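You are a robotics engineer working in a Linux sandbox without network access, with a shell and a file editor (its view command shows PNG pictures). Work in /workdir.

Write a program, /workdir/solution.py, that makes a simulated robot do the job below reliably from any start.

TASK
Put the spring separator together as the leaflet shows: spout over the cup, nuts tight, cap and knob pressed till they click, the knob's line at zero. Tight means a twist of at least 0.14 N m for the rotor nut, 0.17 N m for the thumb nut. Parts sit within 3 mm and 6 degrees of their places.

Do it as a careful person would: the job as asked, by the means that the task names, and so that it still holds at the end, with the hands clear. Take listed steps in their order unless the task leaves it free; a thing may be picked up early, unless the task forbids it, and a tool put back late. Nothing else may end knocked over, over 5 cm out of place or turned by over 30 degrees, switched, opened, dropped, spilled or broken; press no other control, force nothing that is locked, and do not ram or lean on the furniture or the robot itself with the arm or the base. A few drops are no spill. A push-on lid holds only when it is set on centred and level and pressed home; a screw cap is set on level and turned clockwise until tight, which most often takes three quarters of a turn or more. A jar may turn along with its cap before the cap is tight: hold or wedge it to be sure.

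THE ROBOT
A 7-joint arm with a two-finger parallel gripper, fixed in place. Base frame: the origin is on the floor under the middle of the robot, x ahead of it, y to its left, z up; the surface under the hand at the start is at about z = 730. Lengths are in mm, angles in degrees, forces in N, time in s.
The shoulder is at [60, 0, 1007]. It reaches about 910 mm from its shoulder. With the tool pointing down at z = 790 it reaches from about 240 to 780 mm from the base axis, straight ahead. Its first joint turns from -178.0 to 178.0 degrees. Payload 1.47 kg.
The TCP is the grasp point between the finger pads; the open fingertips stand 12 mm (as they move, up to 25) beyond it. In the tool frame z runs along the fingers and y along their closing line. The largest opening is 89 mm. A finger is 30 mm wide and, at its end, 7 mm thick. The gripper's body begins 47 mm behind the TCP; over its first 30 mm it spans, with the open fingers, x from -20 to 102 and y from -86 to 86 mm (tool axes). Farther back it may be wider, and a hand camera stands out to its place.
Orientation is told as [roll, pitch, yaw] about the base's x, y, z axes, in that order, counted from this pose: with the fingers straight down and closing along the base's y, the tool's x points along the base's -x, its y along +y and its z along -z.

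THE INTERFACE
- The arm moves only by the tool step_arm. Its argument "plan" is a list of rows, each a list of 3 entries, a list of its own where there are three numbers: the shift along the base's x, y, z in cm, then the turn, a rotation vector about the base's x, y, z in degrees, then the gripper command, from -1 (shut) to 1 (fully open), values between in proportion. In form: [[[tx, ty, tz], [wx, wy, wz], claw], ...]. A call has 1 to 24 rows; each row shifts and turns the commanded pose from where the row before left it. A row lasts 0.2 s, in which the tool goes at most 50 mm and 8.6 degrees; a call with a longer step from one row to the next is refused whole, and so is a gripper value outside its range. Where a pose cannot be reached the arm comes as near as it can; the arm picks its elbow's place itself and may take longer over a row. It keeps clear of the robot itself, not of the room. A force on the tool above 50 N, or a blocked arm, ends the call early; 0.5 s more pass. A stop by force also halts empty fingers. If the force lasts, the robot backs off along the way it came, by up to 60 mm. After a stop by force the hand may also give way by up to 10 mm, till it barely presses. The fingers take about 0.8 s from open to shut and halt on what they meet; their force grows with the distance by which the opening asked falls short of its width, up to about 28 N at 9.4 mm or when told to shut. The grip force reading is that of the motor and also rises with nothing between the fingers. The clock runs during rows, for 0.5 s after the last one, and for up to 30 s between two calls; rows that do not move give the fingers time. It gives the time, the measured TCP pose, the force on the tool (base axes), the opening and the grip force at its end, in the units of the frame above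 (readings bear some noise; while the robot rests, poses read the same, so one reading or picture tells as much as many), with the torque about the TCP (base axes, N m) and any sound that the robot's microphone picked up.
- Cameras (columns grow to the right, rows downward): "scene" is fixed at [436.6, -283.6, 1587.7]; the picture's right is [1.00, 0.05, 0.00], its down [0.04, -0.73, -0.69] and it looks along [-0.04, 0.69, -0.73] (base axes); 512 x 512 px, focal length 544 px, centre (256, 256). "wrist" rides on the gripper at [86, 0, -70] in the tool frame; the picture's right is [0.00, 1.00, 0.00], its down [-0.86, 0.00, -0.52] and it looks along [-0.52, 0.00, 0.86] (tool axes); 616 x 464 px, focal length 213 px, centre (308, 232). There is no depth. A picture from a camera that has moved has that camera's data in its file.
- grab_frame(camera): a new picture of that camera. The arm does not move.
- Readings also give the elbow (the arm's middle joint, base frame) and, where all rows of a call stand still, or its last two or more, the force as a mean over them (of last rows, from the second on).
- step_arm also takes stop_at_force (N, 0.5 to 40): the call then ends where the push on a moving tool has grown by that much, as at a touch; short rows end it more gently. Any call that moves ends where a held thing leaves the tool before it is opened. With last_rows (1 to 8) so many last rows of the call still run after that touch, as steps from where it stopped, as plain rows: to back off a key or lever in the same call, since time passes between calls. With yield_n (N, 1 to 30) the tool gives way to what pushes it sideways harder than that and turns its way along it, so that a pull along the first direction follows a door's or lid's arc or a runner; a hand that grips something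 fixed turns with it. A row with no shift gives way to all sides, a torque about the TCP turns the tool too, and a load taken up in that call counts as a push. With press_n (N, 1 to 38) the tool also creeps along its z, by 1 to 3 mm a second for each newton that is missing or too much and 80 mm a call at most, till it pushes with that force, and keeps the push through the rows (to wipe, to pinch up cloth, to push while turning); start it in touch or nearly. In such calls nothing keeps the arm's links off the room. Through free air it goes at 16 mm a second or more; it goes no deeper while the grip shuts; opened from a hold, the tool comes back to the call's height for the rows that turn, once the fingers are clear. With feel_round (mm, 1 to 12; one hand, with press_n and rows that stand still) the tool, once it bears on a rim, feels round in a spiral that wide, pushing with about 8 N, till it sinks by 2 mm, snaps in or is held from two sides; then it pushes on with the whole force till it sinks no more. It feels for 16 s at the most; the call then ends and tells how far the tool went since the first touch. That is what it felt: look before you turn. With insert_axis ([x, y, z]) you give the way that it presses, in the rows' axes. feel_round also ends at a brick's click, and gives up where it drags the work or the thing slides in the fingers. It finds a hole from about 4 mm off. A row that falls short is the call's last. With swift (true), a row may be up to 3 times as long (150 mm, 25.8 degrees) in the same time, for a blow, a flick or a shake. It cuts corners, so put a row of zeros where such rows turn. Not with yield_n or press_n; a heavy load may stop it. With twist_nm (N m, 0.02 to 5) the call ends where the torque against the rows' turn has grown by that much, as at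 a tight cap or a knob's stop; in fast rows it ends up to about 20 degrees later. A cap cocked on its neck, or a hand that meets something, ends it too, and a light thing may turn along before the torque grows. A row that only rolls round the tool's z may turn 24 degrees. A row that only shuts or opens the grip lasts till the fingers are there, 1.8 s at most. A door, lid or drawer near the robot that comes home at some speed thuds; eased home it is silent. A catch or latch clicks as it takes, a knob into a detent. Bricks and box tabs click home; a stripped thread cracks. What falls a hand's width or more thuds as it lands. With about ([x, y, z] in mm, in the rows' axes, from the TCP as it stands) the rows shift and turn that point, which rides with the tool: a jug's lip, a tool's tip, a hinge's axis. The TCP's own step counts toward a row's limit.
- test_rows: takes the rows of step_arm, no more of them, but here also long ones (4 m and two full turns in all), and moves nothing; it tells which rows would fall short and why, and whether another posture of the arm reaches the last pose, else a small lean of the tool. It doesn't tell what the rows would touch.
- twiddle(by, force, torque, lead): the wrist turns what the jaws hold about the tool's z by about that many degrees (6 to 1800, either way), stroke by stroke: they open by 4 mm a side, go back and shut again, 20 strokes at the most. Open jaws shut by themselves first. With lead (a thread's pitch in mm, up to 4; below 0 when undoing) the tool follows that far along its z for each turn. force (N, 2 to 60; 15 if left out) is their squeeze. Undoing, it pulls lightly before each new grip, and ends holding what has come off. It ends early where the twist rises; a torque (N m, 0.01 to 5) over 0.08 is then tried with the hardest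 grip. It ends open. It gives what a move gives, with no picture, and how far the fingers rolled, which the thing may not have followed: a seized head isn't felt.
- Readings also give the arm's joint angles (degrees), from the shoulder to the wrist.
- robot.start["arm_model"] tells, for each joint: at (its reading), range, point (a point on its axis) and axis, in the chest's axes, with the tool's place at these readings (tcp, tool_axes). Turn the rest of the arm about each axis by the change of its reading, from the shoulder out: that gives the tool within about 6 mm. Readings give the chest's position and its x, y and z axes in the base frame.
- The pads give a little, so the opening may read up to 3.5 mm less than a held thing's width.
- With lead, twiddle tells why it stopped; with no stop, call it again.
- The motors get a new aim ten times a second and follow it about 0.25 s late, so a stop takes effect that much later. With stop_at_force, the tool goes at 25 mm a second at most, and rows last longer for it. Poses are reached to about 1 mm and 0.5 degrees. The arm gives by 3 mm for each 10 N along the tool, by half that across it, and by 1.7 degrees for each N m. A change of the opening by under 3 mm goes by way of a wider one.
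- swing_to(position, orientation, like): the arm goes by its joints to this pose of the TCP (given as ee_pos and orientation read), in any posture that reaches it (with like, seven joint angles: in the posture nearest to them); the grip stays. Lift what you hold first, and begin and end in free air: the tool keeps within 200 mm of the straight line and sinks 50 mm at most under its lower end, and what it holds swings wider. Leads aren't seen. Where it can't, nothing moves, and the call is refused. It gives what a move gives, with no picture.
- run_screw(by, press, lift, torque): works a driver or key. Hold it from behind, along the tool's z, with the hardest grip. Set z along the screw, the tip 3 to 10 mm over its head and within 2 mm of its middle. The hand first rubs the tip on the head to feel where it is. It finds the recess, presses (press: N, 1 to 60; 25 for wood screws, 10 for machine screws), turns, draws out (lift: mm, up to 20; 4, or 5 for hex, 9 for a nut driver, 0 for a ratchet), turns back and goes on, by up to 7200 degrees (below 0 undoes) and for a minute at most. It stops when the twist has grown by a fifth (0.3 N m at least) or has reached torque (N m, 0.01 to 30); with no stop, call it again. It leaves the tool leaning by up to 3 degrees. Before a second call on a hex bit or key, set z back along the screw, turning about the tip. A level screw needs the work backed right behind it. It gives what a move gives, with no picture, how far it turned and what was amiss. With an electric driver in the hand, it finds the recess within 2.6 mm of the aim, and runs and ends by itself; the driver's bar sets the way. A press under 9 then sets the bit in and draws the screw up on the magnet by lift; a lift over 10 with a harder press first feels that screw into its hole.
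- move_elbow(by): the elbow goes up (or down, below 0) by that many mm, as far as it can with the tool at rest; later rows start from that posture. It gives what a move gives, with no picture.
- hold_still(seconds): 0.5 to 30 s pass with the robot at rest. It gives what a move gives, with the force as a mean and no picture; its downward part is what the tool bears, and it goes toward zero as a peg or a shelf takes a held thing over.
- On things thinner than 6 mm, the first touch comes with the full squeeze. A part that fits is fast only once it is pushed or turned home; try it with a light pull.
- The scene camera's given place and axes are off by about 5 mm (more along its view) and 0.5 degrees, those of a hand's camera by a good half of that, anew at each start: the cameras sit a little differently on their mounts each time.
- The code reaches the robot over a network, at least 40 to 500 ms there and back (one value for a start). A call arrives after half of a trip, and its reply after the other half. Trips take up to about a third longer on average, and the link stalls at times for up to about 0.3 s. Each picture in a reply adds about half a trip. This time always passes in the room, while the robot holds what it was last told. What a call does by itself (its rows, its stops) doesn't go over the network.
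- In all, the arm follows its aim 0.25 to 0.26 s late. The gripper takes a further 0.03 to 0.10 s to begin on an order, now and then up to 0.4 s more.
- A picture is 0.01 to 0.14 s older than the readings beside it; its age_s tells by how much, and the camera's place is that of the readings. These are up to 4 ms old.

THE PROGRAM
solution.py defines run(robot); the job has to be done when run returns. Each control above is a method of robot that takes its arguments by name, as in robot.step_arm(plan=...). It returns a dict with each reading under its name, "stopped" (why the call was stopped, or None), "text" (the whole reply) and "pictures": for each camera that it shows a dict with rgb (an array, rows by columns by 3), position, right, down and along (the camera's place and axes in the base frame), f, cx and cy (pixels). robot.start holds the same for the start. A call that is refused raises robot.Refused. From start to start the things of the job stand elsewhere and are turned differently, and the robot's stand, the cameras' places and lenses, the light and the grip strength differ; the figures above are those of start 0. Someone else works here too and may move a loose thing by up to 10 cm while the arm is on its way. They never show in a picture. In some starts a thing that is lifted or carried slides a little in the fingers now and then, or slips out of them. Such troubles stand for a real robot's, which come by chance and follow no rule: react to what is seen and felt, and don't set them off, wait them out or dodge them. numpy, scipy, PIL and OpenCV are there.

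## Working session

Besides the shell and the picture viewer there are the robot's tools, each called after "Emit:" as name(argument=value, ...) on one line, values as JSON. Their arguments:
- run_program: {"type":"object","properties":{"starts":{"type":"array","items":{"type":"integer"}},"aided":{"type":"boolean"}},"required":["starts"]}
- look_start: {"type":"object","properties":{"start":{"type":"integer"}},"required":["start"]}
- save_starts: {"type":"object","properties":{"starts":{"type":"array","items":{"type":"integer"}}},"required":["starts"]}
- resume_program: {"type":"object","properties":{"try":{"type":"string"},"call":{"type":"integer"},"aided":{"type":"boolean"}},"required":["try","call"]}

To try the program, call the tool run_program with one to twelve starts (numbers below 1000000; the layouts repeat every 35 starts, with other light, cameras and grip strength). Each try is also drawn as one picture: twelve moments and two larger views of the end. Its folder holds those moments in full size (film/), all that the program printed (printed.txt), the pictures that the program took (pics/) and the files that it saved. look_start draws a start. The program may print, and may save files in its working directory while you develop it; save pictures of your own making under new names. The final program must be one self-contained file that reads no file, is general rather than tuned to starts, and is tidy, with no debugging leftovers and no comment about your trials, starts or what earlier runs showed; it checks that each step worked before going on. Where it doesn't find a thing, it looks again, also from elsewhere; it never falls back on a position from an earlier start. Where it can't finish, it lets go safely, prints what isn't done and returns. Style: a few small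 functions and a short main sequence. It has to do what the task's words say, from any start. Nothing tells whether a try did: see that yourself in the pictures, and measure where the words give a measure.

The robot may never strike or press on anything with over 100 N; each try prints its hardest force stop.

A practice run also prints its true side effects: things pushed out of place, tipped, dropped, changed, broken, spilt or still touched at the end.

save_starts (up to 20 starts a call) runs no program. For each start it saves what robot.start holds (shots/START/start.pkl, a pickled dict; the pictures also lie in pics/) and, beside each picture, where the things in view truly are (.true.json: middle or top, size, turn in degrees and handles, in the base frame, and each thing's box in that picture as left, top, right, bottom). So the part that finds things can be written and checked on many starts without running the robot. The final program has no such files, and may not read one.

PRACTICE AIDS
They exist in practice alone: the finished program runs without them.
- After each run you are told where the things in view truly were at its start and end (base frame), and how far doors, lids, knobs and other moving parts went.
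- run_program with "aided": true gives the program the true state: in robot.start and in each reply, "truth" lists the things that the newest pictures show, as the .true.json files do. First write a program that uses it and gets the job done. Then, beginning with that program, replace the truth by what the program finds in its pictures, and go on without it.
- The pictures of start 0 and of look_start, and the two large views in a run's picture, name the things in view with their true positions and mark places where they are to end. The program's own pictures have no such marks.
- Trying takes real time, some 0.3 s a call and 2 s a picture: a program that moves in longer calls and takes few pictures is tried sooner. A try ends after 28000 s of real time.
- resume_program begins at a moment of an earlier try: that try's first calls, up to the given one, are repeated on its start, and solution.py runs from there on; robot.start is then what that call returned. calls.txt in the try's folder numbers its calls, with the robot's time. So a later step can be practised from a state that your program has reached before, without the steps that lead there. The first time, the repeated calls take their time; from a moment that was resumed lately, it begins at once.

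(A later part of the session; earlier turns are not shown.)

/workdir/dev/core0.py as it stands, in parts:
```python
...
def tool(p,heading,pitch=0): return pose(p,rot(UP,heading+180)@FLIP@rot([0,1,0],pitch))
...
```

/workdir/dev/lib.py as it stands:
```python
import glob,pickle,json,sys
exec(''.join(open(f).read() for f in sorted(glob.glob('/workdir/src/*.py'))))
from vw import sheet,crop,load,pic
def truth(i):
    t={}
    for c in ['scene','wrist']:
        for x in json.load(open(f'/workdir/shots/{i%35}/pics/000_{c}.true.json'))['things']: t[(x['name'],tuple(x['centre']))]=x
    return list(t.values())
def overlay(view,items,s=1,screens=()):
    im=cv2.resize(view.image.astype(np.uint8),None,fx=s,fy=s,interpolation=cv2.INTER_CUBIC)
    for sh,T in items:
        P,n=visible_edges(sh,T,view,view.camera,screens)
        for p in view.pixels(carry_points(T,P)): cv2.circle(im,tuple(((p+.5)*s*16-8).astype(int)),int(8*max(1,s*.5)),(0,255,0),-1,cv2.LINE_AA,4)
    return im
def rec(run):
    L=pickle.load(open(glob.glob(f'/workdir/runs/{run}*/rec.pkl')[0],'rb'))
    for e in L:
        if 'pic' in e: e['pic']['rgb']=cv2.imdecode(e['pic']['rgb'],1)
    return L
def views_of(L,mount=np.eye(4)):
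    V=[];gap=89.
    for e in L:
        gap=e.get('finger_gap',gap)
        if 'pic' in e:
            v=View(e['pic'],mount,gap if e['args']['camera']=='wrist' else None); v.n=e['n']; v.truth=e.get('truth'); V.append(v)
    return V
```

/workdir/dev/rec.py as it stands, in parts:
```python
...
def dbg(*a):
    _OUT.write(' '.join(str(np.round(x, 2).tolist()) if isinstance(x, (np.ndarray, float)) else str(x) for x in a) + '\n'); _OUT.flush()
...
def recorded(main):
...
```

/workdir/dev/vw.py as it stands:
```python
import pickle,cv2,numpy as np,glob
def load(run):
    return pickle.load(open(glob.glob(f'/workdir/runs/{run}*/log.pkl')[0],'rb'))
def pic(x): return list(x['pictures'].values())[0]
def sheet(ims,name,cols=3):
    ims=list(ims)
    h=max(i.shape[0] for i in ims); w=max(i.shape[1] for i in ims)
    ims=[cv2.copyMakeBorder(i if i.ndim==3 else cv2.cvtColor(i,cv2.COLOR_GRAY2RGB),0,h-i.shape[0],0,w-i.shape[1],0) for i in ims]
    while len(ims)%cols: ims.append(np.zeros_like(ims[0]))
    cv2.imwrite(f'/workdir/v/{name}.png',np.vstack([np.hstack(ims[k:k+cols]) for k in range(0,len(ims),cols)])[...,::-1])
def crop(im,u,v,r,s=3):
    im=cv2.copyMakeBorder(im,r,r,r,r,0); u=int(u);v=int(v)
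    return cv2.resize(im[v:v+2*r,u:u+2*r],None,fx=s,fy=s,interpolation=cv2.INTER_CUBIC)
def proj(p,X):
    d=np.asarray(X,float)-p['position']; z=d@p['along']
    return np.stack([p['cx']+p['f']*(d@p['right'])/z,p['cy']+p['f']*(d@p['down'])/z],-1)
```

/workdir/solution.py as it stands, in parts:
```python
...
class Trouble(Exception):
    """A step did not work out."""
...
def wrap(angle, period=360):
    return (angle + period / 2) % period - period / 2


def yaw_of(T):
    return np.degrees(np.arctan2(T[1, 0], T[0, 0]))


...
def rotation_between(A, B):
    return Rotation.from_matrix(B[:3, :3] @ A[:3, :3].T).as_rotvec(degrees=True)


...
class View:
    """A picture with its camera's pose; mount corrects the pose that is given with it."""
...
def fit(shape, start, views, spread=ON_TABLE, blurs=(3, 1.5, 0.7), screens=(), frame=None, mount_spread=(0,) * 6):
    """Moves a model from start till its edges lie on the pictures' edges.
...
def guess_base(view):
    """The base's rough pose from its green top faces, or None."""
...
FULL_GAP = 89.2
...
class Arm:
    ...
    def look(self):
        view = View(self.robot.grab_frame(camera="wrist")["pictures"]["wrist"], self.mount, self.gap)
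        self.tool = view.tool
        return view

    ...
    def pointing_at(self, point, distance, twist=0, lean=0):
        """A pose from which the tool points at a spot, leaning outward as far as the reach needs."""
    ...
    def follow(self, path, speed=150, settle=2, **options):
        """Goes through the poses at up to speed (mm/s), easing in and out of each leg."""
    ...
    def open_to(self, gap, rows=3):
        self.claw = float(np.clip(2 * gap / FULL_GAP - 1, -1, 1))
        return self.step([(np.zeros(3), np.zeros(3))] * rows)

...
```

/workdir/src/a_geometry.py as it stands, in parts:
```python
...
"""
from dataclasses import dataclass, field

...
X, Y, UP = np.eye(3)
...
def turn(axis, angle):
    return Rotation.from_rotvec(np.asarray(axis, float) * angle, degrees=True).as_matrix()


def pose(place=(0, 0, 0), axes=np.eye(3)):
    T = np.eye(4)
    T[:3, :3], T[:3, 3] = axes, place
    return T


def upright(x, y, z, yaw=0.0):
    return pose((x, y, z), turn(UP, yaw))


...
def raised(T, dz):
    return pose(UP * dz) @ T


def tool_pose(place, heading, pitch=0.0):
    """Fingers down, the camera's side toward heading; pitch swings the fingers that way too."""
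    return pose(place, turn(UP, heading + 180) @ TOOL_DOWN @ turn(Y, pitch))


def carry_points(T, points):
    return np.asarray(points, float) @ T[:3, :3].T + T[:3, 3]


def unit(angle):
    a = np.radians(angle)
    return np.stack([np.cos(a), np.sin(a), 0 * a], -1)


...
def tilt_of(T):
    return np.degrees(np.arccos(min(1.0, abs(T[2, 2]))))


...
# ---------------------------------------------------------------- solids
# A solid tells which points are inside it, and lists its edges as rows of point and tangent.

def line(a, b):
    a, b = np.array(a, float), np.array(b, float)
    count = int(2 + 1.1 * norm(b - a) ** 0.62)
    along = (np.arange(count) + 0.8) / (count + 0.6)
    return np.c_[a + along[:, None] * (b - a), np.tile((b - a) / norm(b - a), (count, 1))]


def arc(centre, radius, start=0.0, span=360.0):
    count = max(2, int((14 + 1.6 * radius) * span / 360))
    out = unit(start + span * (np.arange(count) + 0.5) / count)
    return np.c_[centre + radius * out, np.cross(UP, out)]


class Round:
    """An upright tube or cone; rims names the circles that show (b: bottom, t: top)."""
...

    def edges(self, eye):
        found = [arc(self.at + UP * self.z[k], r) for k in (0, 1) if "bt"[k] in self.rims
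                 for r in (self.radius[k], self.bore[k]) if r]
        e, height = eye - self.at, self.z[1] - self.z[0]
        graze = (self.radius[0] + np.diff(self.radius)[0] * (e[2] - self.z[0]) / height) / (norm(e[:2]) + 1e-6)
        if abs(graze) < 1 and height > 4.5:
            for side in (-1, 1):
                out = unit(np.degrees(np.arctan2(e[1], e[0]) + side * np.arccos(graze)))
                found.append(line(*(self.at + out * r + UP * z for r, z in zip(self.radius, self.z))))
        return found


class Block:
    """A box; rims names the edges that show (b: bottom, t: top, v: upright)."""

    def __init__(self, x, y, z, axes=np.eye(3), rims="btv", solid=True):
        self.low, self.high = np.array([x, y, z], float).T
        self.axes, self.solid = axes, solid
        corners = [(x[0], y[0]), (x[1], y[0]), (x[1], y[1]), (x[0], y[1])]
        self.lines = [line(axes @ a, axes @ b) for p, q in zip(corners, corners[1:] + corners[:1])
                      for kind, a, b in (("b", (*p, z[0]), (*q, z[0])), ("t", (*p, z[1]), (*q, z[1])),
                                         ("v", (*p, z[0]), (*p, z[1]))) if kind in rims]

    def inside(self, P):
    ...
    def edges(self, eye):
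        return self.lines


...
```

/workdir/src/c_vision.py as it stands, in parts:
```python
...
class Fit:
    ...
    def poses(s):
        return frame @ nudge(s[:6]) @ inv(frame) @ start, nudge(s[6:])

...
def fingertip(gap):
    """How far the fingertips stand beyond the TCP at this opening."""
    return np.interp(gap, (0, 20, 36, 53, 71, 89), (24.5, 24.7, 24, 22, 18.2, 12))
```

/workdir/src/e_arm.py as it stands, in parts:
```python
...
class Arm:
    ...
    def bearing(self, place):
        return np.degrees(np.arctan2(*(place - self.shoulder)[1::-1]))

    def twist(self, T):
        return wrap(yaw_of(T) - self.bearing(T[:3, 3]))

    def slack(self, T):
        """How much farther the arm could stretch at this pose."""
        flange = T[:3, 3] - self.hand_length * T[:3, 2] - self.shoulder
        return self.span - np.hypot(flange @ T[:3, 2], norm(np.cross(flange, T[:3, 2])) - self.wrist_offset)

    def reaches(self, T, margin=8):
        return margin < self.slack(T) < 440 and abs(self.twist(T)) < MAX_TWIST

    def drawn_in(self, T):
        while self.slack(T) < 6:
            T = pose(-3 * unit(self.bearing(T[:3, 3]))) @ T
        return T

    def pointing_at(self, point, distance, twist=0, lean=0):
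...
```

View /workdir/v/a.png

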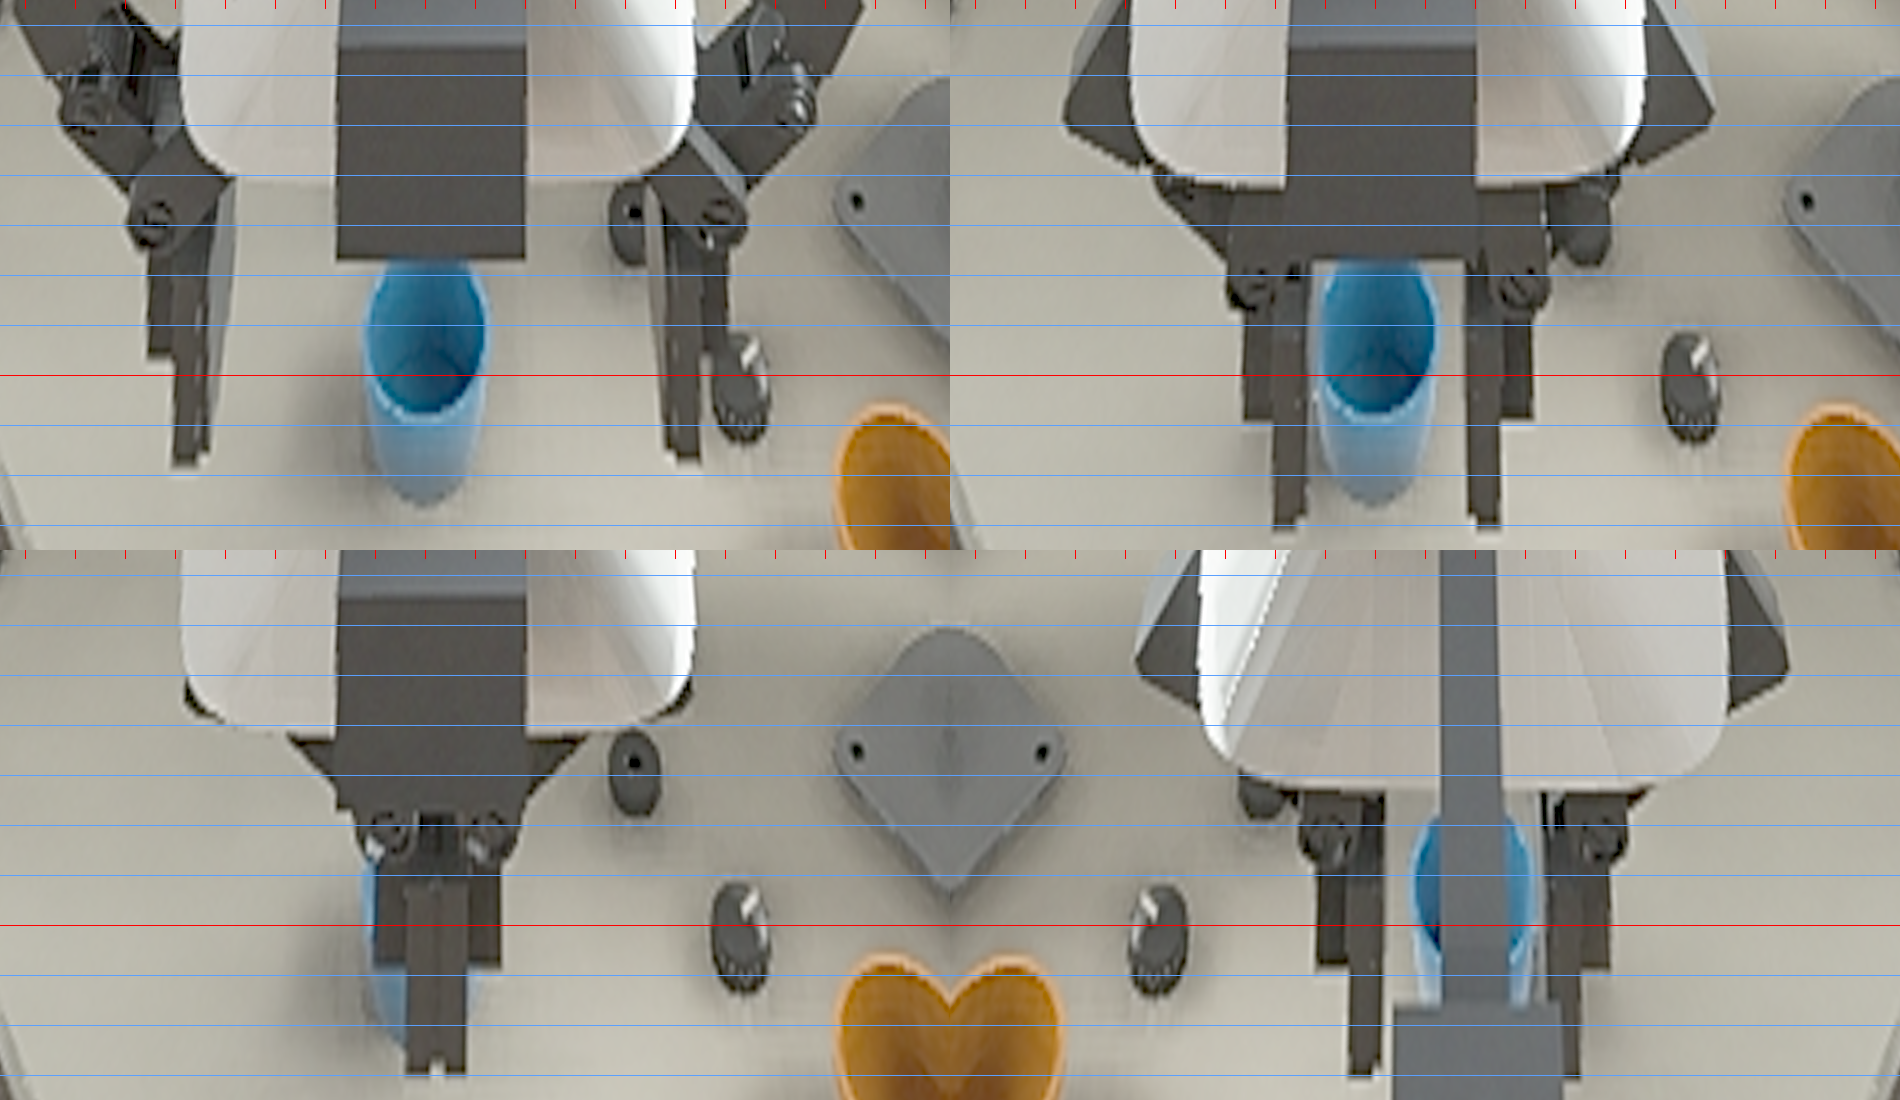

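```bash
cd /workdir
python3 - <<'EOF'
import re
p='/workdir/src/a_geometry.py'; s=open(p).read()
s=s.replace('''                found.append(line(*(self.at + out * r + UP * z for r, z in zip(self.radius, self.z))))
        return found
''','''                found.append(line(*(self.at + out * r + UP * z for r, z in zip(self.radius, self.z))))
        return found

    def skin(self):
        levels = np.linspace(*self.z, 2 + int(np.ptp(self.z) / 8))
        return [arc(self.at + UP * z, np.interp(z, self.z, self.radius)) for z in levels]
''')
s=s.replace('''        self.lines = [line(axes @ a, axes @ b) for p, q in zip(corners, corners[1:] + corners[:1])
                      for kind, a, b in (("b", (*p, z[0]), (*q, z[0])), ("t", (*p, z[1]), (*q, z[1])),
                                         ("v", (*p, z[0]), (*p, z[1]))) if kind in rims]
''','''        self.frame = [(kind, line(axes @ a, axes @ b)) for p, q in zip(corners, corners[1:] + corners[:1])
                      for kind, a, b in (("b", (*p, z[0]), (*q, z[0])), ("t", (*p, z[1]), (*q, z[1])),
                                         ("v", (*p, z[0]), (*p, z[1])))]
        self.lines = [edge for kind, edge in self.frame if kind in rims]
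''')
s=s.replace('''    def edges(self, eye):
        return self.lines


class Lozenge''','''    def edges(self, eye):
        return self.lines

    def skin(self):
        return [edge for _, edge in self.frame]


class Lozenge''')
s=s.replace('''    def edges(self, eye):
        return self.lines


def edges_of(shape, eye):
    return np.vstack([edge for solid in shape for edge in solid.edges(eye)])
''','''    def edges(self, eye):
        return self.lines

    def skin(self):
        return self.lines


def edges_of(shape, eye):
    return np.vstack([edge for solid in shape for edge in solid.edges(eye)])


def skin_of(shape):
    return np.vstack([edge for solid in shape for edge in solid.skin()])[:, :3]
''')
s=s.replace("# A solid tells which points are inside it, and lists its edges as rows of point and tangent.","# A solid tells which points are inside it. It lists the edges that a camera sees, and the lines that\n# cover its skin, as rows of point and tangent.")
open(p,'w').write(s)
EOF
cat > src/b_kit.py <<'EOF'
# ---------------------------------------------------------------- the kit
# The base's frame lies on the table under the spindle: x along the tie rods, -y toward the cup.
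# A part's frame lies in the middle of its underside.

TABLE_Z = 730.0
RODS = (-68.0, 68.0)
QUARTERS = (0, 90, 180, 270)
BASE = [Block((-87, 87), (-65.3, 65), (0, 48.2), rims="tv"), Block((-87, 87), (-137.1, -60), (0, 14.5), rims="t"),
        Round((48, 51.9), 47.25, rims="t"), *(Round((54, 156), 2.85, at=(x, 0), rims="") for x in RODS),
        Round((52, 61.5), 7.6, rims=""), Block((-5, 5), (-5, 5), (62, 86), rims="v"), Round((86, 99), 2.9, rims="")]
REST = [Block((-15.6, 15.6), (-61.8, 61.8), (0, 11.6), rims="t")]
LEAFLET = np.array([(x, 200 + 0.35 * z, z) for x in range(-230, 231, 10) for z in range(0, 301, 10)])


@dataclass(frozen=True)
class Grip:
    """A way to hold a part.

    width: what lies between the pads; spare: how much wider they open; low: the least height of the
    fingertips on the part; side: how far the pinched wall is from the part's axis.
    """
    width: float
    spare: float
    low: float
    side: float = 0.0
    headings: tuple = tuple(range(0, 360, 15))


@dataclass(frozen=True)
class Kind:
    """ways: in how many turns the part looks alike; sink: how far it slides home over its seat."""
    name: str
    shape: list
    grips: list
    seats: list
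    sink: float
    ways: int = 24


def wall_grips(width, low, radius):
    return [Grip(width, 16, low, side) for side in (-radius, radius)]


KNOB = Kind("knob", [Round((0, 15.8), 12.1)], [Grip(24.2, 12, 3)], [upright(60, -104, 15, 90)], 11, ways=1)
CUP = Kind("cup", [Round((0, 40), (23, 27.3), (0, 24.8))], [Grip(54, 12, 24)], [upright(0, -104, 14.5)], 9)
SPACER = Kind("spacer", [Round((0, 10), 13.6, 8.3)], [Grip(27.2, 12, 1.5)], [upright(0, 0, 52)], 48)
ROTOR = Kind("rotor", [
    Round((0, 4.5), 44.05, rims="t"), Round((4.5, 26), 12.5, rims="t"),
    Block((-4.9, 4.9), (-4.9, 4.9), (25, 26), rims="t", solid=False),
    *(Block((18.3, 42.6), (-5, 5), (4.5, 13.6), turn(UP, a), "t") for a in QUARTERS),
    *(Block((21.3, 39.6), (-2.1, 2.1), (5, 13.6), turn(UP, a), "t", False) for a in QUARTERS)],
    [Grip(25, 12, 15)], [upright(0, 0, 62)], 38, ways=4)
ROTOR_NUT = Kind("rotor nut", [Round((5.2, 22), 11.9), Round((21, 22), 3.4, rims="t"), Round((0, 5.2), 7.5, rims="")],
                 [Grip(23.8, 12, 8)], [upright(0, 0, 88)], 12)
PADDLE = Kind("paddle", [Block((-8.6, 8.6), (-1.95, 1.95), (0, 27.8))],
              [Grip(3.9, 9, 15, headings=(0, 180)), Grip(17.6, 4, 21, headings=(90, 270))],
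              [upright(*(30.5 * unit(a))[:2], 66.5, a) for a in QUARTERS], 9, ways=2)
LINER = Kind("liner", [Round((0, 40), 50.25, 48.1)], wall_grips(2.2, 27, 49.2), [upright(0, 0, 48)], 62)
DRUM = Kind("drum", [Round((0, 88), 54.8, 51.6), Block((-14.5, 14.5), (-78, -46), (59, 81), turn(X, 20))],
            wall_grips(3.2, 64, 53.2), [upright(0, 0, 48)], 62, ways=1)
LID = Kind("lid", [Lozenge((6, 10.5), 56.7, 10.5, 68), Round((10.5, 29), 21.1, 14.75, rims="t"),
                   *(Round((10, 10.9), 3.2, at=(x, 0), rims="t") for x in RODS)],
           [Grip(42.2, 12, 13)], [upright(0, 0, 130)], 20, ways=2)
THUMB_NUT = Kind("thumb nut", [Round((5.6, 16), 12.3), Round((15, 16), 3, rims="t"), Round((0, 5.6), 8, rims="")],
                 [Grip(24.6, 12, 4)], [upright(x, 0, 140.5) for x in RODS], 16)
HOPPER = Kind("hopper", [Round((38.5, 52), 28, 25.1, rims="t"), Round((18, 38.5), (17, 28), rims=""),
                         Round((13.8, 16.8), 19.2), Round((0, 13.8), 13.7, rims="")],
              [Grip(56, 12, 37)], [upright(0, 0, 145.2)], 14)
CAP = Kind("cap", [Round((6, 8.95), 28.6, rims="t"), Round((8.95, 24), 7.5, rims="t")],
           [Grip(15, 12, 10.5)], [upright(0, 0, 191.2)], 6)
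KINDS = (KNOB, CUP, SPACER, ROTOR, ROTOR_NUT, PADDLE, LINER, DRUM, LID, THUMB_NUT, HOPPER, CAP)


EOF
python3 - <<'EOF'
import pickle
s=pickle.load(open('/workdir/shots/0/start.pkl','rb'))
print({k:v for k,v in s.items() if k not in('pictures',)})
import json
for t in json.load(open('/workdir/shots/0/pics/000_scene.true.json'))['things']: print({k:v for k,v in t.items() if k not in ('box','foot_top_z','tilt')})
EOF
```

```text
{'stopped': None, 'text': 'time_s: 0.0\nee_pos: [237.6, 469.3, 1011.7]\norientation: [0.0, 0.0, 0.0]\ncontact_force: [-0.4, -0.5, 0.7]\nwrist_torque: [0.0, 0.01, -0.01]\nfinger_gap: 88.8\ngrasp_force: 0.0\njoint angles: [69.2, 4.7, 0.1, 104.0, 0.0, 71.3, -110.7]\nelbow: [86.4, 73.1, 1296.0]\nchest position: [-0.0, 0.1, 1007.0]\nchest axes: [[1.0, 0.0, 0.0], [0.0, 1.0, 0.0], [0.0, 0.0, 1.0]]', 'time_s': 0.0, 'ee_pos': [237.6, 469.3, 1011.7], 'orientation': [0.0, 0.0, 0.0], 'contact_force': [-0.4, -0.5, 0.7], 'wrist_torque': [0.0, 0.01, -0.01], 'finger_gap': 88.8, 'grasp_force': 0.0, 'joint angles': [69.2, 4.7, 0.1, 104.0, 0.0, 71.3, -110.7], 'elbow': [86.4, 73.1, 1296.0], 'chest position': [-0.0, 0.1, 1007.0], 'chest axes': [[1.0, 0.0, 0.0], [0.0, 1.0, 0.0], [0.0, 0.0, 1.0]], 'arm_model': {'at': [69.17, 4.74, 0.11, 103.95, -0.01, 71.3, -110.72], 'range': [[-175.0, 175.0], [-116.0, 118.0], [-175.0, 175.0], [-3.0, 181.0], [-175.0, 175.0], [-95.0, 178.0], [-175.0, 175.0]], 'point': [[60.0, 0.0, 0.0], [60.0, 0.0, 0.0], [68.6, 22.6, 292.0], [87.1, 71.6, 287.7], [210.7, 398.2, 251.3], [210.7, 398.2, 251.3], [237.6, 469.3, 154.3]], 'axis': [[0.0, 0.0, 1.0], [-0.9346, 0.3557, 0.0], [0.0294, 0.0772, 0.9966], [-0.9353, 0.3539, 0.0002], [0.3352, 0.886, -0.3205], [-0.9353, 0.3538, -0.0001], [0.0001, 0.0, -1.0]], 'slides': [False, False, False, False, False, False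, False], 'tcp': [237.6, 469.3, 4.5], 'tool_axes': [[-1.0, 0.0, -0.0001], [0.0, 1.0, 0.0], [0.0001, 0.0, -1.0]]}}
{'name': 'spacer ring', 'centre': [138.0, 445.0, 735.0], 'size': [27.0, 27.0, 10.0], 'yaw': -168.0}
{'name': 'rotor', 'centre': [237.0, 615.0, 743.0], 'size': [88.0, 88.0, 26.0], 'yaw': -148.0}
{'name': 'rotor paddle', 'centre': [323.0, 230.0, 749.0], 'size': [18.0, 4.0, 28.0], 'yaw': 50.0}
{'name': 'rotor paddle', 'centre': [347.0, 209.0, 749.0], 'size': [18.0, 4.0, 28.0], 'yaw': 50.0}
{'name': 'rotor paddle', 'centre': [372.0, 188.0, 749.0], 'size': [18.0, 4.0, 28.0], 'yaw': 50.0}
{'name': 'rotor paddle', 'centre': [396.0, 168.0, 749.0], 'size': [18.0, 4.0, 28.0], 'yaw': 50.0}
{'name': 'liner ring', 'centre': [92.0, 677.0, 750.0], 'size': [100.0, 100.0, 40.0], 'yaw': 150.0}
{'name': 'catch cup', 'centre': [393.0, 306.0, 750.0], 'size': [53.0, 53.0, 40.0], 'yaw': 94.0}
{'name': 'separator drum', 'centre': [188.0, 799.0, 774.0], 'size': [108.0, 151.0, 88.0], 'yaw': -128.0}
{'name': 'drum lid', 'centre': [661.0, 378.0, 744.0], 'size': [156.0, 112.0, 29.0], 'yaw': 177.0}
{'name': 'hopper', 'centre': [584.0, 257.0, 756.0], 'size': [56.0, 56.0, 52.0], 'yaw': -43.0}
{'name': 'rotor nut', 'centre': [31.0, 562.0, 741.0], 'size': [23.0, 23.0, 22.0], 'yaw': -153.0}
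{'name': 'thumb nut', 'centre': [487.0, 368.0, 738.0], 'size': [24.0, 24.0, 16.0], 'yaw': 100.0}
{'name': 'thumb nut', 'centre': [507.0, 425.0, 738.0], 'size': [24.0, 24.0, 16.0], 'yaw': 177.0}
{'name': 'hopper cap', 'centre': [483.0, 217.0, 742.0], 'size': [57.0, 57.0, 24.0], 'yaw': 30.0}
{'name': 'speed knob', 'centre': [529.0, 318.0, 738.0], 'size': [25.0, 25.0, 17.0], 'yaw': -46.0}
```

```bash
cd /workdir && python3 - <<'EOF'
p='/workdir/src/e_arm.py'; s=open(p).read()
s=s.replace('''    def drawn_in(self, T):
        while self.slack(T) < 6:
            T = pose(-3 * unit(self.bearing(T[:3, 3]))) @ T
        return T
''','''    def within_reach(self, T):
        """The pose itself, or the same place with the tool leaning outward as far as it must."""
        outward = unit(self.bearing(T[:3, 3]))
        while self.slack(T) < 4:
            if T[:3, 2] @ outward < 0.8:
                T = pose(T[:3, 3], turn(np.cross(outward, UP), 0.5) @ T[:3, :3])
            else:
                T = pose(-3 * outward) @ T
        return T
''')
s=s.replace("drawn_in(","within_reach(")
open(p,'w').write(s)
EOF
cat > src/f_plan.py <<'EOF'
# ---------------------------------------------------------------- choosing a hold

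LEANS = (0, 4, 8, 12, 16, 20, 26, 32, 38, 44, 50)
STROKE = 90


def hand_boxes(gap):
    """The hand as boxes in the tool frame: body, wrist, stalk, camera and the fingers' sections."""
    half, tip = gap / 2, fingertip(gap)
    boxes = [((-21, 24), (-57, 57), (-130, -47)), ((-57, 45), (-45, 45), (-330, -88)),
             ((24, 70), (-8, 8), (-110, -76)), ((66, 104), (-17, 17), (-110, -52))]
    for thick, start, end in ((7, 0, 21), (13, 21, 43), (18, 43, 55), (30, 55, 66), (46, 66, 100)):
        boxes += [((-15, 15), y, (tip - end, tip - start)) for y in ((half, half + thick), (-half - thick, -half))]
    return np.array(boxes).transpose(2, 0, 1)[:, :, None]


def clearance(tool, gap, points):
    P = carry_points(inv(tool), points)
    P = P[(abs(P[:, 0] - 23) < 95) & (abs(P[:, 1]) < 105) & (P[:, 2] < 40)]
    low, high = hand_boxes(gap)
    beyond = np.maximum(low - P, P - high)
    return (norm(np.maximum(beyond, 0), axis=2) + np.minimum(beyond.max(2), 0)).min(initial=99)


def hold_of(grip, heading, lean):
    """The tool's pose in the part's frame; a leaning finger holds near its lower corner."""
    axes = tool_pose((0, 0, 0), heading, lean)[:3, :3]
    aside = min(10, lean / 2)
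    touch = grip.side * axes[:, 1] + UP * (grip.low + (15 - aside) * np.sin(np.radians(lean)))
    return pose(touch + aside * axes[:, 0] - fingertip(grip.width) * axes[:, 2], axes)


def ease(arm, tool, rise, grip, obstacles):
    """How comfortably the hand stands at this pose and above it; minus infinity where it cannot."""
    if not (arm.reaches(tool) and arm.reaches(raised(tool, rise))):
        return -np.inf
    room = clearance(tool, grip.width + grip.spare, obstacles)
    return 5 * np.log(min(room, 12)) - abs(arm.twist(tool)) / 40 if room > 0.5 else -np.inf


@dataclass
class Move:
    grip: Grip
    hold: np.ndarray
    goal: np.ndarray


def plan_move(arm, part, goals, obstacles, ways, leans=LEANS, turns=(0,)):
    """The best hold with which the part can be taken and set at one of the goals, or None."""
    kind, best = part.kind, (-np.inf, None)
    for lean, grip in product(leans, kind.grips):
        if best[0] > 25 - 0.6 * lean:
            break
        holds = {heading: hold_of(grip, heading, lean) for heading in grip.headings}
        take = {heading: ease(arm, part.pose @ hold, 15, grip, obstacles) for heading, hold in holds.items()}
        if max(take.values()) == -np.inf:
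            continue
        for goal in goals:
            put = {heading: min(ease(arm, goal @ upright(0, 0, 0, spin) @ hold, kind.sink, grip, obstacles)
                                for spin in turns) for heading, hold in holds.items()}
            for first, last in product(holds, holds):
                value = take[first] + put[last] - 0.6 * lean
                if (last - first) % (360 // ways) == 0 and value > best[0]:
                    best = value, Move(grip, holds[first], goal @ upright(0, 0, 0, last - first))
    return best[1]


EOF
sed -i 's/^from dataclasses import dataclass, field/from dataclasses import dataclass\nfrom itertools import product/' src/a_geometry.py
cat > dev/plan_test.py <<'EOF'
from lib import *
import time
from types import SimpleNamespace as NS
NAMES={'speed knob':KNOB,'catch cup':CUP,'spacer ring':SPACER,'rotor':ROTOR,'rotor nut':ROTOR_NUT,'rotor paddle':PADDLE,'liner ring':LINER,'separator drum':DRUM,'drum lid':LID,'thumb nut':THUMB_NUT,'hopper':HOPPER,'hopper cap':CAP}
def true_pose(t):
    T=upright(*t['centre'][:2],t['foot_top_z'][0],t['yaw'])
    if t['name']=='separator drum': T=T@pose((0,21.5,0))
    return T
if __name__=='__main__':
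  B=pickle.load(open('bases.pkl','rb'))
  for i in map(int,sys.argv[1:]):
    s=pickle.load(open(f'/workdir/shots/{i}/start.pkl','rb')); arm=Arm(NS(start=s))
    parts=[NS(kind=NAMES[t['name']],pose=true_pose(t)) for t in truth(i) if t['name'] in NAMES]
    out=[]; t0=time.time()
    for kind in KINDS:
        for part,seat in zip([p for p in parts if p.kind is kind],kind.seats):
            obs=np.vstack([carry_points(B[i],skin_of(BASE)),carry_points(B[i],LEAFLET)]+[carry_points(p.pose,skin_of(p.kind.shape)) for p in parts if p is not part])
            m=plan_move(arm,part,[B[i]@seat],obs,kind.ways,turns=(0,-45,-90) if 'nut' in kind.name else (0,))
            if m is None: out.append(f'{kind.name}:NONE')
            else:
                g=m.grip; out.append(f"{kind.name[:6]}{'E' if g.spare==4 else ''}:{tilt_of(m.hold):.0f}/{clearance(part.pose@m.hold,g.width+g.spare,obs):.0f},{clearance(m.goal@m.hold,g.width+g.spare,obs):.0f}")
            part.pose=B[i]@seat
    print(i,len(parts),' '.join(out),round(time.time()-t0))
EOF
cd dev && python3 plan_test.py 0 2 5 11 12 19 31 34
```

```text
0 16 knob:0/9,8 cup:0/26,12 spacer:0/75,10 rotor:0/22,11 rotor :0/45,10 paddle:0/13,4 paddle:0/14,4 paddle:0/13,4 paddle:0/54,4 liner:0/99,7 drum:20/99,18 lid:0/99,20 thumb :0/25,5 thumb :0/7,5 hopper:0/99,99 cap:0/99,5 2
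2 16 knob:0/19,8 cup:0/13,12 spacer:4/18,5 rotor:8/50,11 rotor :8/67,11 paddleE:44/14,1 paddle:12/14,5 paddleE:44/14,1 paddle:0/59,4 liner:0/99,7 drum:26/99,22 lid:26/99,22 thumb :16/12,7 thumb :8/11,5 hopper:8/99,99 cap:12/99,7 2
5 16 knob:0/17,8 cup:0/61,13 spacer:4/57,8 rotor:4/59,11 rotor :4/39,11 paddleE:44/14,1 paddle:12/14,5 paddle:26/13,2 paddle:0/97,4 liner:0/99,7 drum:26/15,18 lid:26/99,22 thumb :12/14,7 thumb :8/11,6 hopper:8/99,99 cap:8/99,7 2
11 16 knob:0/12,8 cup:0/19,13 spacer:4/43,8 rotor:4/60,11 rotor :4/15,11 paddleE:44/15,1 paddle:8/13,5 paddleE:44/99,1 paddle:0/74,4 liner:0/99,7 drum:NONE lid:26/68,22 thumb :8/32,6 thumb :16/9,9 hopper:8/99,99 cap:8/99,7 2
12 16 knob:0/16,8 cup:0/48,12 spacer:0/54,10 rotor:0/51,11 rotor :0/33,10 paddle:0/14,4 paddle:0/13,4 paddle:0/14,4 paddle:0/68,4 liner:0/99,7 drum:32/99,22 lid:32/30,22 thumb :0/14,5 thumb :0/12,5 hopper:0/99,99 cap:0/99,5 2
19 16 knob:0/24,8 cup:0/24,12 spacer:0/20,10 rotor:0/41,12 rotor :0/45,7 paddle:0/13,4 paddle:0/13,4 paddle:0/14,4 paddle:0/23,4 liner:0/99,7 drum:0/34,17 lid:4/40,20 thumb :0/25,5 thumb :0/21,5 hopper:0/99,99 cap:0/99,6 2
31 16 knob:0/21,8 cup:0/16,12 spacer:0/36,10 rotor:0/51,11 rotor :0/36,10 paddle:0/14,4 paddle:4/14,5 paddle:0/14,4 paddle:0/52,4 liner:0/99,7 drum:26/81,23 lid:8/99,20 thumb :4/23,6 thumb :0/28,5 hopper:0/99,99 cap:4/99,6 1
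34 16 knob:0/31,8 cup:0/13,13 spacer:0/22,10 rotor:0/63,12 rotor :0/45,10 paddle:0/13,4 paddle:0/14,4 paddle:0/13,4 paddle:0/48,4 liner:26/99,6 drum:0/99,25 lid:20/58,22 thumb :12/9,7 thumb :0/18,5 hopper:0/99,99 cap:0/99,6 2
```

```bash
cd /workdir && cat > src/g_job.py <<'EOF'
# ---------------------------------------------------------------- the bench

@dataclass(eq=False)
class Part:
    kind: Kind
    pose: np.ndarray
    seated: bool = False


class Bench:
    """Where the base and the parts are believed to be."""

    def __init__(self, base):
        self.base, self.parts = base, []

    def others(self, part=None):
        return [(BASE, self.base)] + [(other.kind.shape, other.pose) for other in self.parts if other is not part]

    def obstacles(self, part=None):
        return np.vstack([carry_points(T, skin_of(shape)) for shape, T in self.others(part)]
                         + [carry_points(self.base, LEAFLET)])

    def ceiling(self, part=None):
        return max(carry_points(T, skin_of(shape))[:, 2].max() for shape, T in self.others(part)) + 18

    def shift_base(self, base):
        for part in self.parts:
            if part.seated:
                part.pose = base @ inv(self.base) @ part.pose
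        self.base = base


def travel(arm, bench, target, held=None, hold=None):
    """Goes over everything to above the target."""
    def height(T):
        points = [(x, 0, 25) for x in (-15, 15)]
        if held:
            points = np.vstack([points, carry_points(inv(hold), skin_of(held.kind.shape))])
        return max(T[2, 3], bench.ceiling(held) + T[2, 3] - carry_points(T, points)[:, 2].min())

    z = max(height(arm.tool), height(target))
    path = arm.arc(raised(arm.tool, z - arm.tool[2, 3]), raised(target, z - target[2, 3]))
    if arm.follow(path, speed=200)["stopped"]:
        raise Trouble("the arm was stopped on its way")


def approach(arm, target, speed=25, force=5):
    """Goes straight to the target and tells whether it got there without a touch."""
    return not arm.follow([arm.within_reach(target)], speed=speed, stop_at_force=force)["stopped"]


def refit_part(bench, part, view, reach=6, blurs=(3, 1.5, 0.7)):
    spin = 8 if part.kind in (ROTOR, PADDLE, DRUM, LID) else 0
    return fit(part.kind.shape, part.pose, [view], (reach, reach, 0, 0, 0, spin), blurs, bench.others(part))


def refit_base(bench, view, extra=()):
    screens = [(part.kind.shape, part.pose) for part in bench.parts if part.seated] + list(extra)
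    found = fit(BASE, bench.base, [view], (3, 3, 0, 0, 0, 2), (2, 1, 0.7), screens)
    dbg('base', (inv(bench.base) @ found.pose)[:2, 3], yaw_of(inv(bench.base) @ found.pose), found.score, found.points)
    if found.score > 0.25 and found.points > 40:
        bench.shift_base(found.pose)


def pick(arm, bench, part, move):
    grip = move.grip
    arm.claw = 2 * (grip.width + grip.spare) / FULL_GAP - 1
    travel(arm, bench, part.pose @ move.hold)
    top = skin_of(part.kind.shape)[:, 2].max()
    for height in (top - grip.low + 10, 0):
        found = refit_part(bench, part, arm.look())
        dbg('see', part.kind.name, (inv(part.pose) @ found.pose)[:2, 3], yaw_of(inv(part.pose) @ found.pose), found.score, found.points)
        part.pose = found.pose
        if not approach(arm, raised(part.pose @ move.hold, height)):
            raise Trouble("touched")
    arm.open_to(0, rows=1)
    dbg('gap', arm.gap, grip.width)
    view = arm.look()
    dbg('off', (inv(part.pose @ move.hold) @ view.tool)[:3, 3], rotation_between(part.pose @ move.hold, view.tool))
    hold = inv(part.pose) @ view.tool
    hold = hold @ pose(Y * ((inv(hold) @ move.hold)[1, 3]))
    in_hand(part, move.grip, hold, view)
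    arm.follow([raised(arm.tool, 14)], speed=40, settle=0)
    return hold


def in_hand(part, grip, hold, view):
    start = view.tool @ inv(hold)
    found = fit(part.kind.shape, start, [view], (2, 1, 0.7, 1, 1.5, 2 * (part.kind.ways < 24)), (2, 1, 0.7),
                frame=view.tool @ pose(UP * (fingertip(grip.width) - 5)))
    change = inv(view.tool) @ found.pose @ hold
    dbg('in hand', (inv(view.tool) @ found.pose)[:3, 3] - inv(hold)[:3, 3], rotation_between(np.eye(4), change), found.score, found.points)
    return inv(found.pose) @ view.tool


def place(arm, bench, part, move, hold):
    seat = inv(bench.base) @ move.goal
    travel(arm, bench, move.goal @ hold, part, hold)
    for height in (part.kind.sink + 6, part.kind.sink + 2):
        view = arm.look()
        seen = in_hand(part, move.grip, hold, view)
        refit_base(bench, view, [(part.kind.shape, view.tool @ inv(seen))])
        dbg('over', (inv(bench.base @ seat) @ view.tool @ inv(hold))[:3, 3])
        approach(arm, raised(bench.base @ seat @ hold, height))
    free = approach(arm, raised(bench.base @ seat @ hold, -3), speed=6, force=4)
    view = arm.look()
    dbg('ended', free, (inv(bench.base @ seat) @ view.tool @ inv(hold))[:3, 3])
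    in_hand(part, move.grip, hold, view)
    part.pose, part.seated = bench.base @ seat, True


def let_go(arm, grip):
    arm.open_to(grip.width + grip.spare, rows=1)
    arm.follow([arm.within_reach(raised(arm.tool, 30))], speed=50)


def set_up(robot):
    arm = Arm(robot)
    bench = Bench(guess_base(View(robot.start["pictures"]["scene"])))

    def look_from(T):
        travel(arm, bench, T)
        arm.follow([T]) if arm.tool[2, 3] > T[2, 3] + 3 else None
        return arm.look()

    views = [look_from(arm.pointing_at(bench.base[:3, 3] + UP * 30, 230, lean=16))]
    bench.base = fit(BASE, guess_base(views[0]), views, blurs=(6, 3, 1.5, 0.7)).pose
    for twist in (135, 45, -45, -135):
        views.append(look_from(arm.pointing_at(carry_points(bench.base, (0, -30, 40)), 165, twist)))
    for x, y in ((0, -220), (-280, -200), (-280, 20), (260, 40), (260, -190)):
        views.append(look_from(arm.pointing_at(carry_points(bench.base, (x, y, 0)), 215, lean=16)))
    found = fit(BASE, bench.base, views, (8, 8, 0, 0, 0, 3), (5, 3, 1.5, 0.7, 0.7), mount_spread=(2.5,) * 3 + (0.4,) * 3)
    bench.base, arm.mount = found.pose, found.mount
    dbg('calib', found.pose[:3, 3], yaw_of(found.pose), found.score, found.mount[:3, 3], rotation_between(np.eye(4), found.mount))
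    return arm, bench
EOF
cat > dev/common.py <<'EOF'
NAMES={'speed knob':KNOB,'catch cup':CUP,'spacer ring':SPACER,'rotor':ROTOR,'rotor nut':ROTOR_NUT,'rotor paddle':PADDLE,'liner ring':LINER,'separator drum':DRUM,'drum lid':LID,'thumb nut':THUMB_NUT,'hopper':HOPPER,'hopper cap':CAP}
def true_pose(t):
    T=upright(*t['centre'][:2],t['foot_top_z'][0],t['yaw'])
    if t['name']=='separator drum': T=T@pose((0,21.5,0))
    return T
def show_truth(robot,bench,name):
    for t in robot.truth or []:
        if NAMES.get(t['name']) is not None and NAMES[t['name']].name==name:
            c=carry_points(inv(bench.base),t['centre'])
            if norm(c[:2])<130: dbg('TRUTH',name,c,t['foot_top_z'],'yaw',round(wrap(t['yaw']-yaw_of(bench.base))),'tilt',t['tilt'])
def checkpoint(robot,arm,bench,tag):
    dbg('CHECKPOINT',tag,robot.n)
    _pickle.dump(dict(base=bench.base,mount=arm.mount,claw=arm.claw,parts=[(p.kind.name,p.pose,p.seated) for p in bench.parts]),open(f'state_{tag}.pkl','wb'))
def restore(robot,path):
    s=_pickle.load(open(path,'rb')); robot.start.setdefault('arm_model',_pickle.load(open('/workdir/shots/0/start.pkl','rb'))['arm_model'])
    arm=Arm(robot); arm.mount,arm.claw=s['mount'],s['claw']; bench=Bench(s['base'])
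    bench.parts=[Part(next(k for k in KINDS if k.name==n),T,d) for n,T,d in s['parts']]
    return arm,bench
EOF
cat > dev/build.sh <<'EOF'
#!/bin/bash
cd /workdir
if [ -z "$1" ]; then cat src/*.py > solution.py; else cat src/*.py dev/rec.py dev/common.py dev/$1.py > solution.py; fi
python3 -c "import ast;ast.parse(open('/workdir/solution.py').read())"; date
EOF
cat > dev/e5.py <<'EOF'
def main(robot):
    T0=robot.start['truth']
    arm,bench=set_up(robot)
    seen={(t['name'],tuple(t['centre'])):t for t in T0}
    bench.parts=[Part(NAMES[t['name']],true_pose(t)) for t in seen.values() if t['name'] in NAMES]
    checkpoint(robot,arm,bench,'a')
    for kind in (KNOB,CUP,SPACER,ROTOR,ROTOR_NUT):
        part=next(p for p in bench.parts if p.kind is kind)
        move=plan_move(arm,part,[bench.base@kind.seats[0]],bench.obstacles(part),kind.ways)
        hold=pick(arm,bench,part,move)
        place(arm,bench,part,move,hold)
        if kind is ROTOR_NUT: break
        if kind is KNOB:
            for k in range(3):
                approach(arm,raised(arm.tool,-6),speed=4,force=6)
                arm.look(); dbg('press',(inv(part.pose)@arm.tool@inv(hold))[:3,3]); show_truth(robot,bench,kind.name)
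                if 'click' in arm.reading['text']: break
        let_go(arm,move.grip); arm.look(); show_truth(robot,bench,kind.name)
        checkpoint(robot,arm,bench,kind.name.replace(' ',''))
    checkpoint(robot,arm,bench,'nut')
    for k in range(3):
        arm.take(robot.twiddle(by=720,force=15,torque=0.22,lead=1.0))
        arm.look(); show_truth(robot,bench,'rotor nut')
run=recorded(main)
EOF
dev/build.sh e5
```

```text
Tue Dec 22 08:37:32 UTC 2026
```

Emit:
run_program(starts=[0], aided=true)

```text
start 0: the program ran to its end; ended at 385 s after 134 calls; force stops 0; side effects: none; picture: runs/008_start0/film.png
truly, at the start (base frame, mm): spacer ring middle [138.0, 445.0, 735.0], turned -168.0 degrees; rotor middle [237.0, 615.0, 743.0], turned -148.0 degrees; rotor paddle middle [323.0, 230.0, 749.0], turned 50.0 degrees; rotor paddle middle [347.0, 209.0, 749.0], turned 50.0 degrees; rotor paddle middle [372.0, 188.0, 749.0], turned 50.0 degrees; rotor paddle middle [396.0, 168.0, 749.0], turned 50.0 degrees; liner ring middle [92.0, 677.0, 750.0], turned 150.0 degrees; catch cup middle [393.0, 306.0, 750.0], turned 94.0 degrees; separator drum middle [188.0, 799.0, 774.0], turned -128.0 degrees; drum lid middle [661.0, 378.0, 744.0], turned 177.0 degrees; hopper middle [584.0, 257.0, 756.0], turned -43.0 degrees; rotor nut middle [31.0, 562.0, 741.0], turned -153.0 degrees; thumb nut middle [487.0, 368.0, 738.0], turned 100.0 degrees; thumb nut middle [507.0, 425.0, 738.0], turned 177.0 degrees; hopper cap middle [483.0, 217.0, 742.0], turned 30.0 degrees; speed knob middle [529.0, 318.0, 738.0], turned -46.0 degrees
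truly, at the end (base frame, mm): rotor middle [403.0, 523.0, 806.0], turned -135.0 degrees; rotor paddle middle [323.0, 230.0, 749.0], turned 50.0 degrees; rotor paddle middle [347.0, 209.0, 749.0], turned 50.0 degrees; rotor paddle middle [372.0, 188.0, 749.0], turned 50.0 degrees; rotor paddle middle [396.0, 168.0, 749.0], turned 50.0 degrees; liner ring middle [92.0, 677.0, 750.0], turned 150.0 degrees; catch cup middle [331.0, 451.0, 766.0], turned 105.0 degrees; separator drum middle [188.0, 799.0, 774.0], turned -128.0 degrees; drum lid middle [661.0, 378.0, 744.0], turned 177.0 degrees; hopper middle [584.0, 257.0, 756.0], turned -43.0 degrees; rotor nut middle [403.0, 523.0, 830.0], turned -165.0 degrees; thumb nut middle [487.0, 368.0, 738.0], turned 100.0 degrees; thumb nut middle [507.0, 425.0, 738.0], turned 177.0 degrees; hopper cap middle [483.0, 217.0, 742.0], turned 30.0 degrees; speed knob middle [372.0, 407.0, 756.0], turned 45.0 degrees; separator base middle [378.0, 498.0, 808.0], turned -45.0 degrees
```

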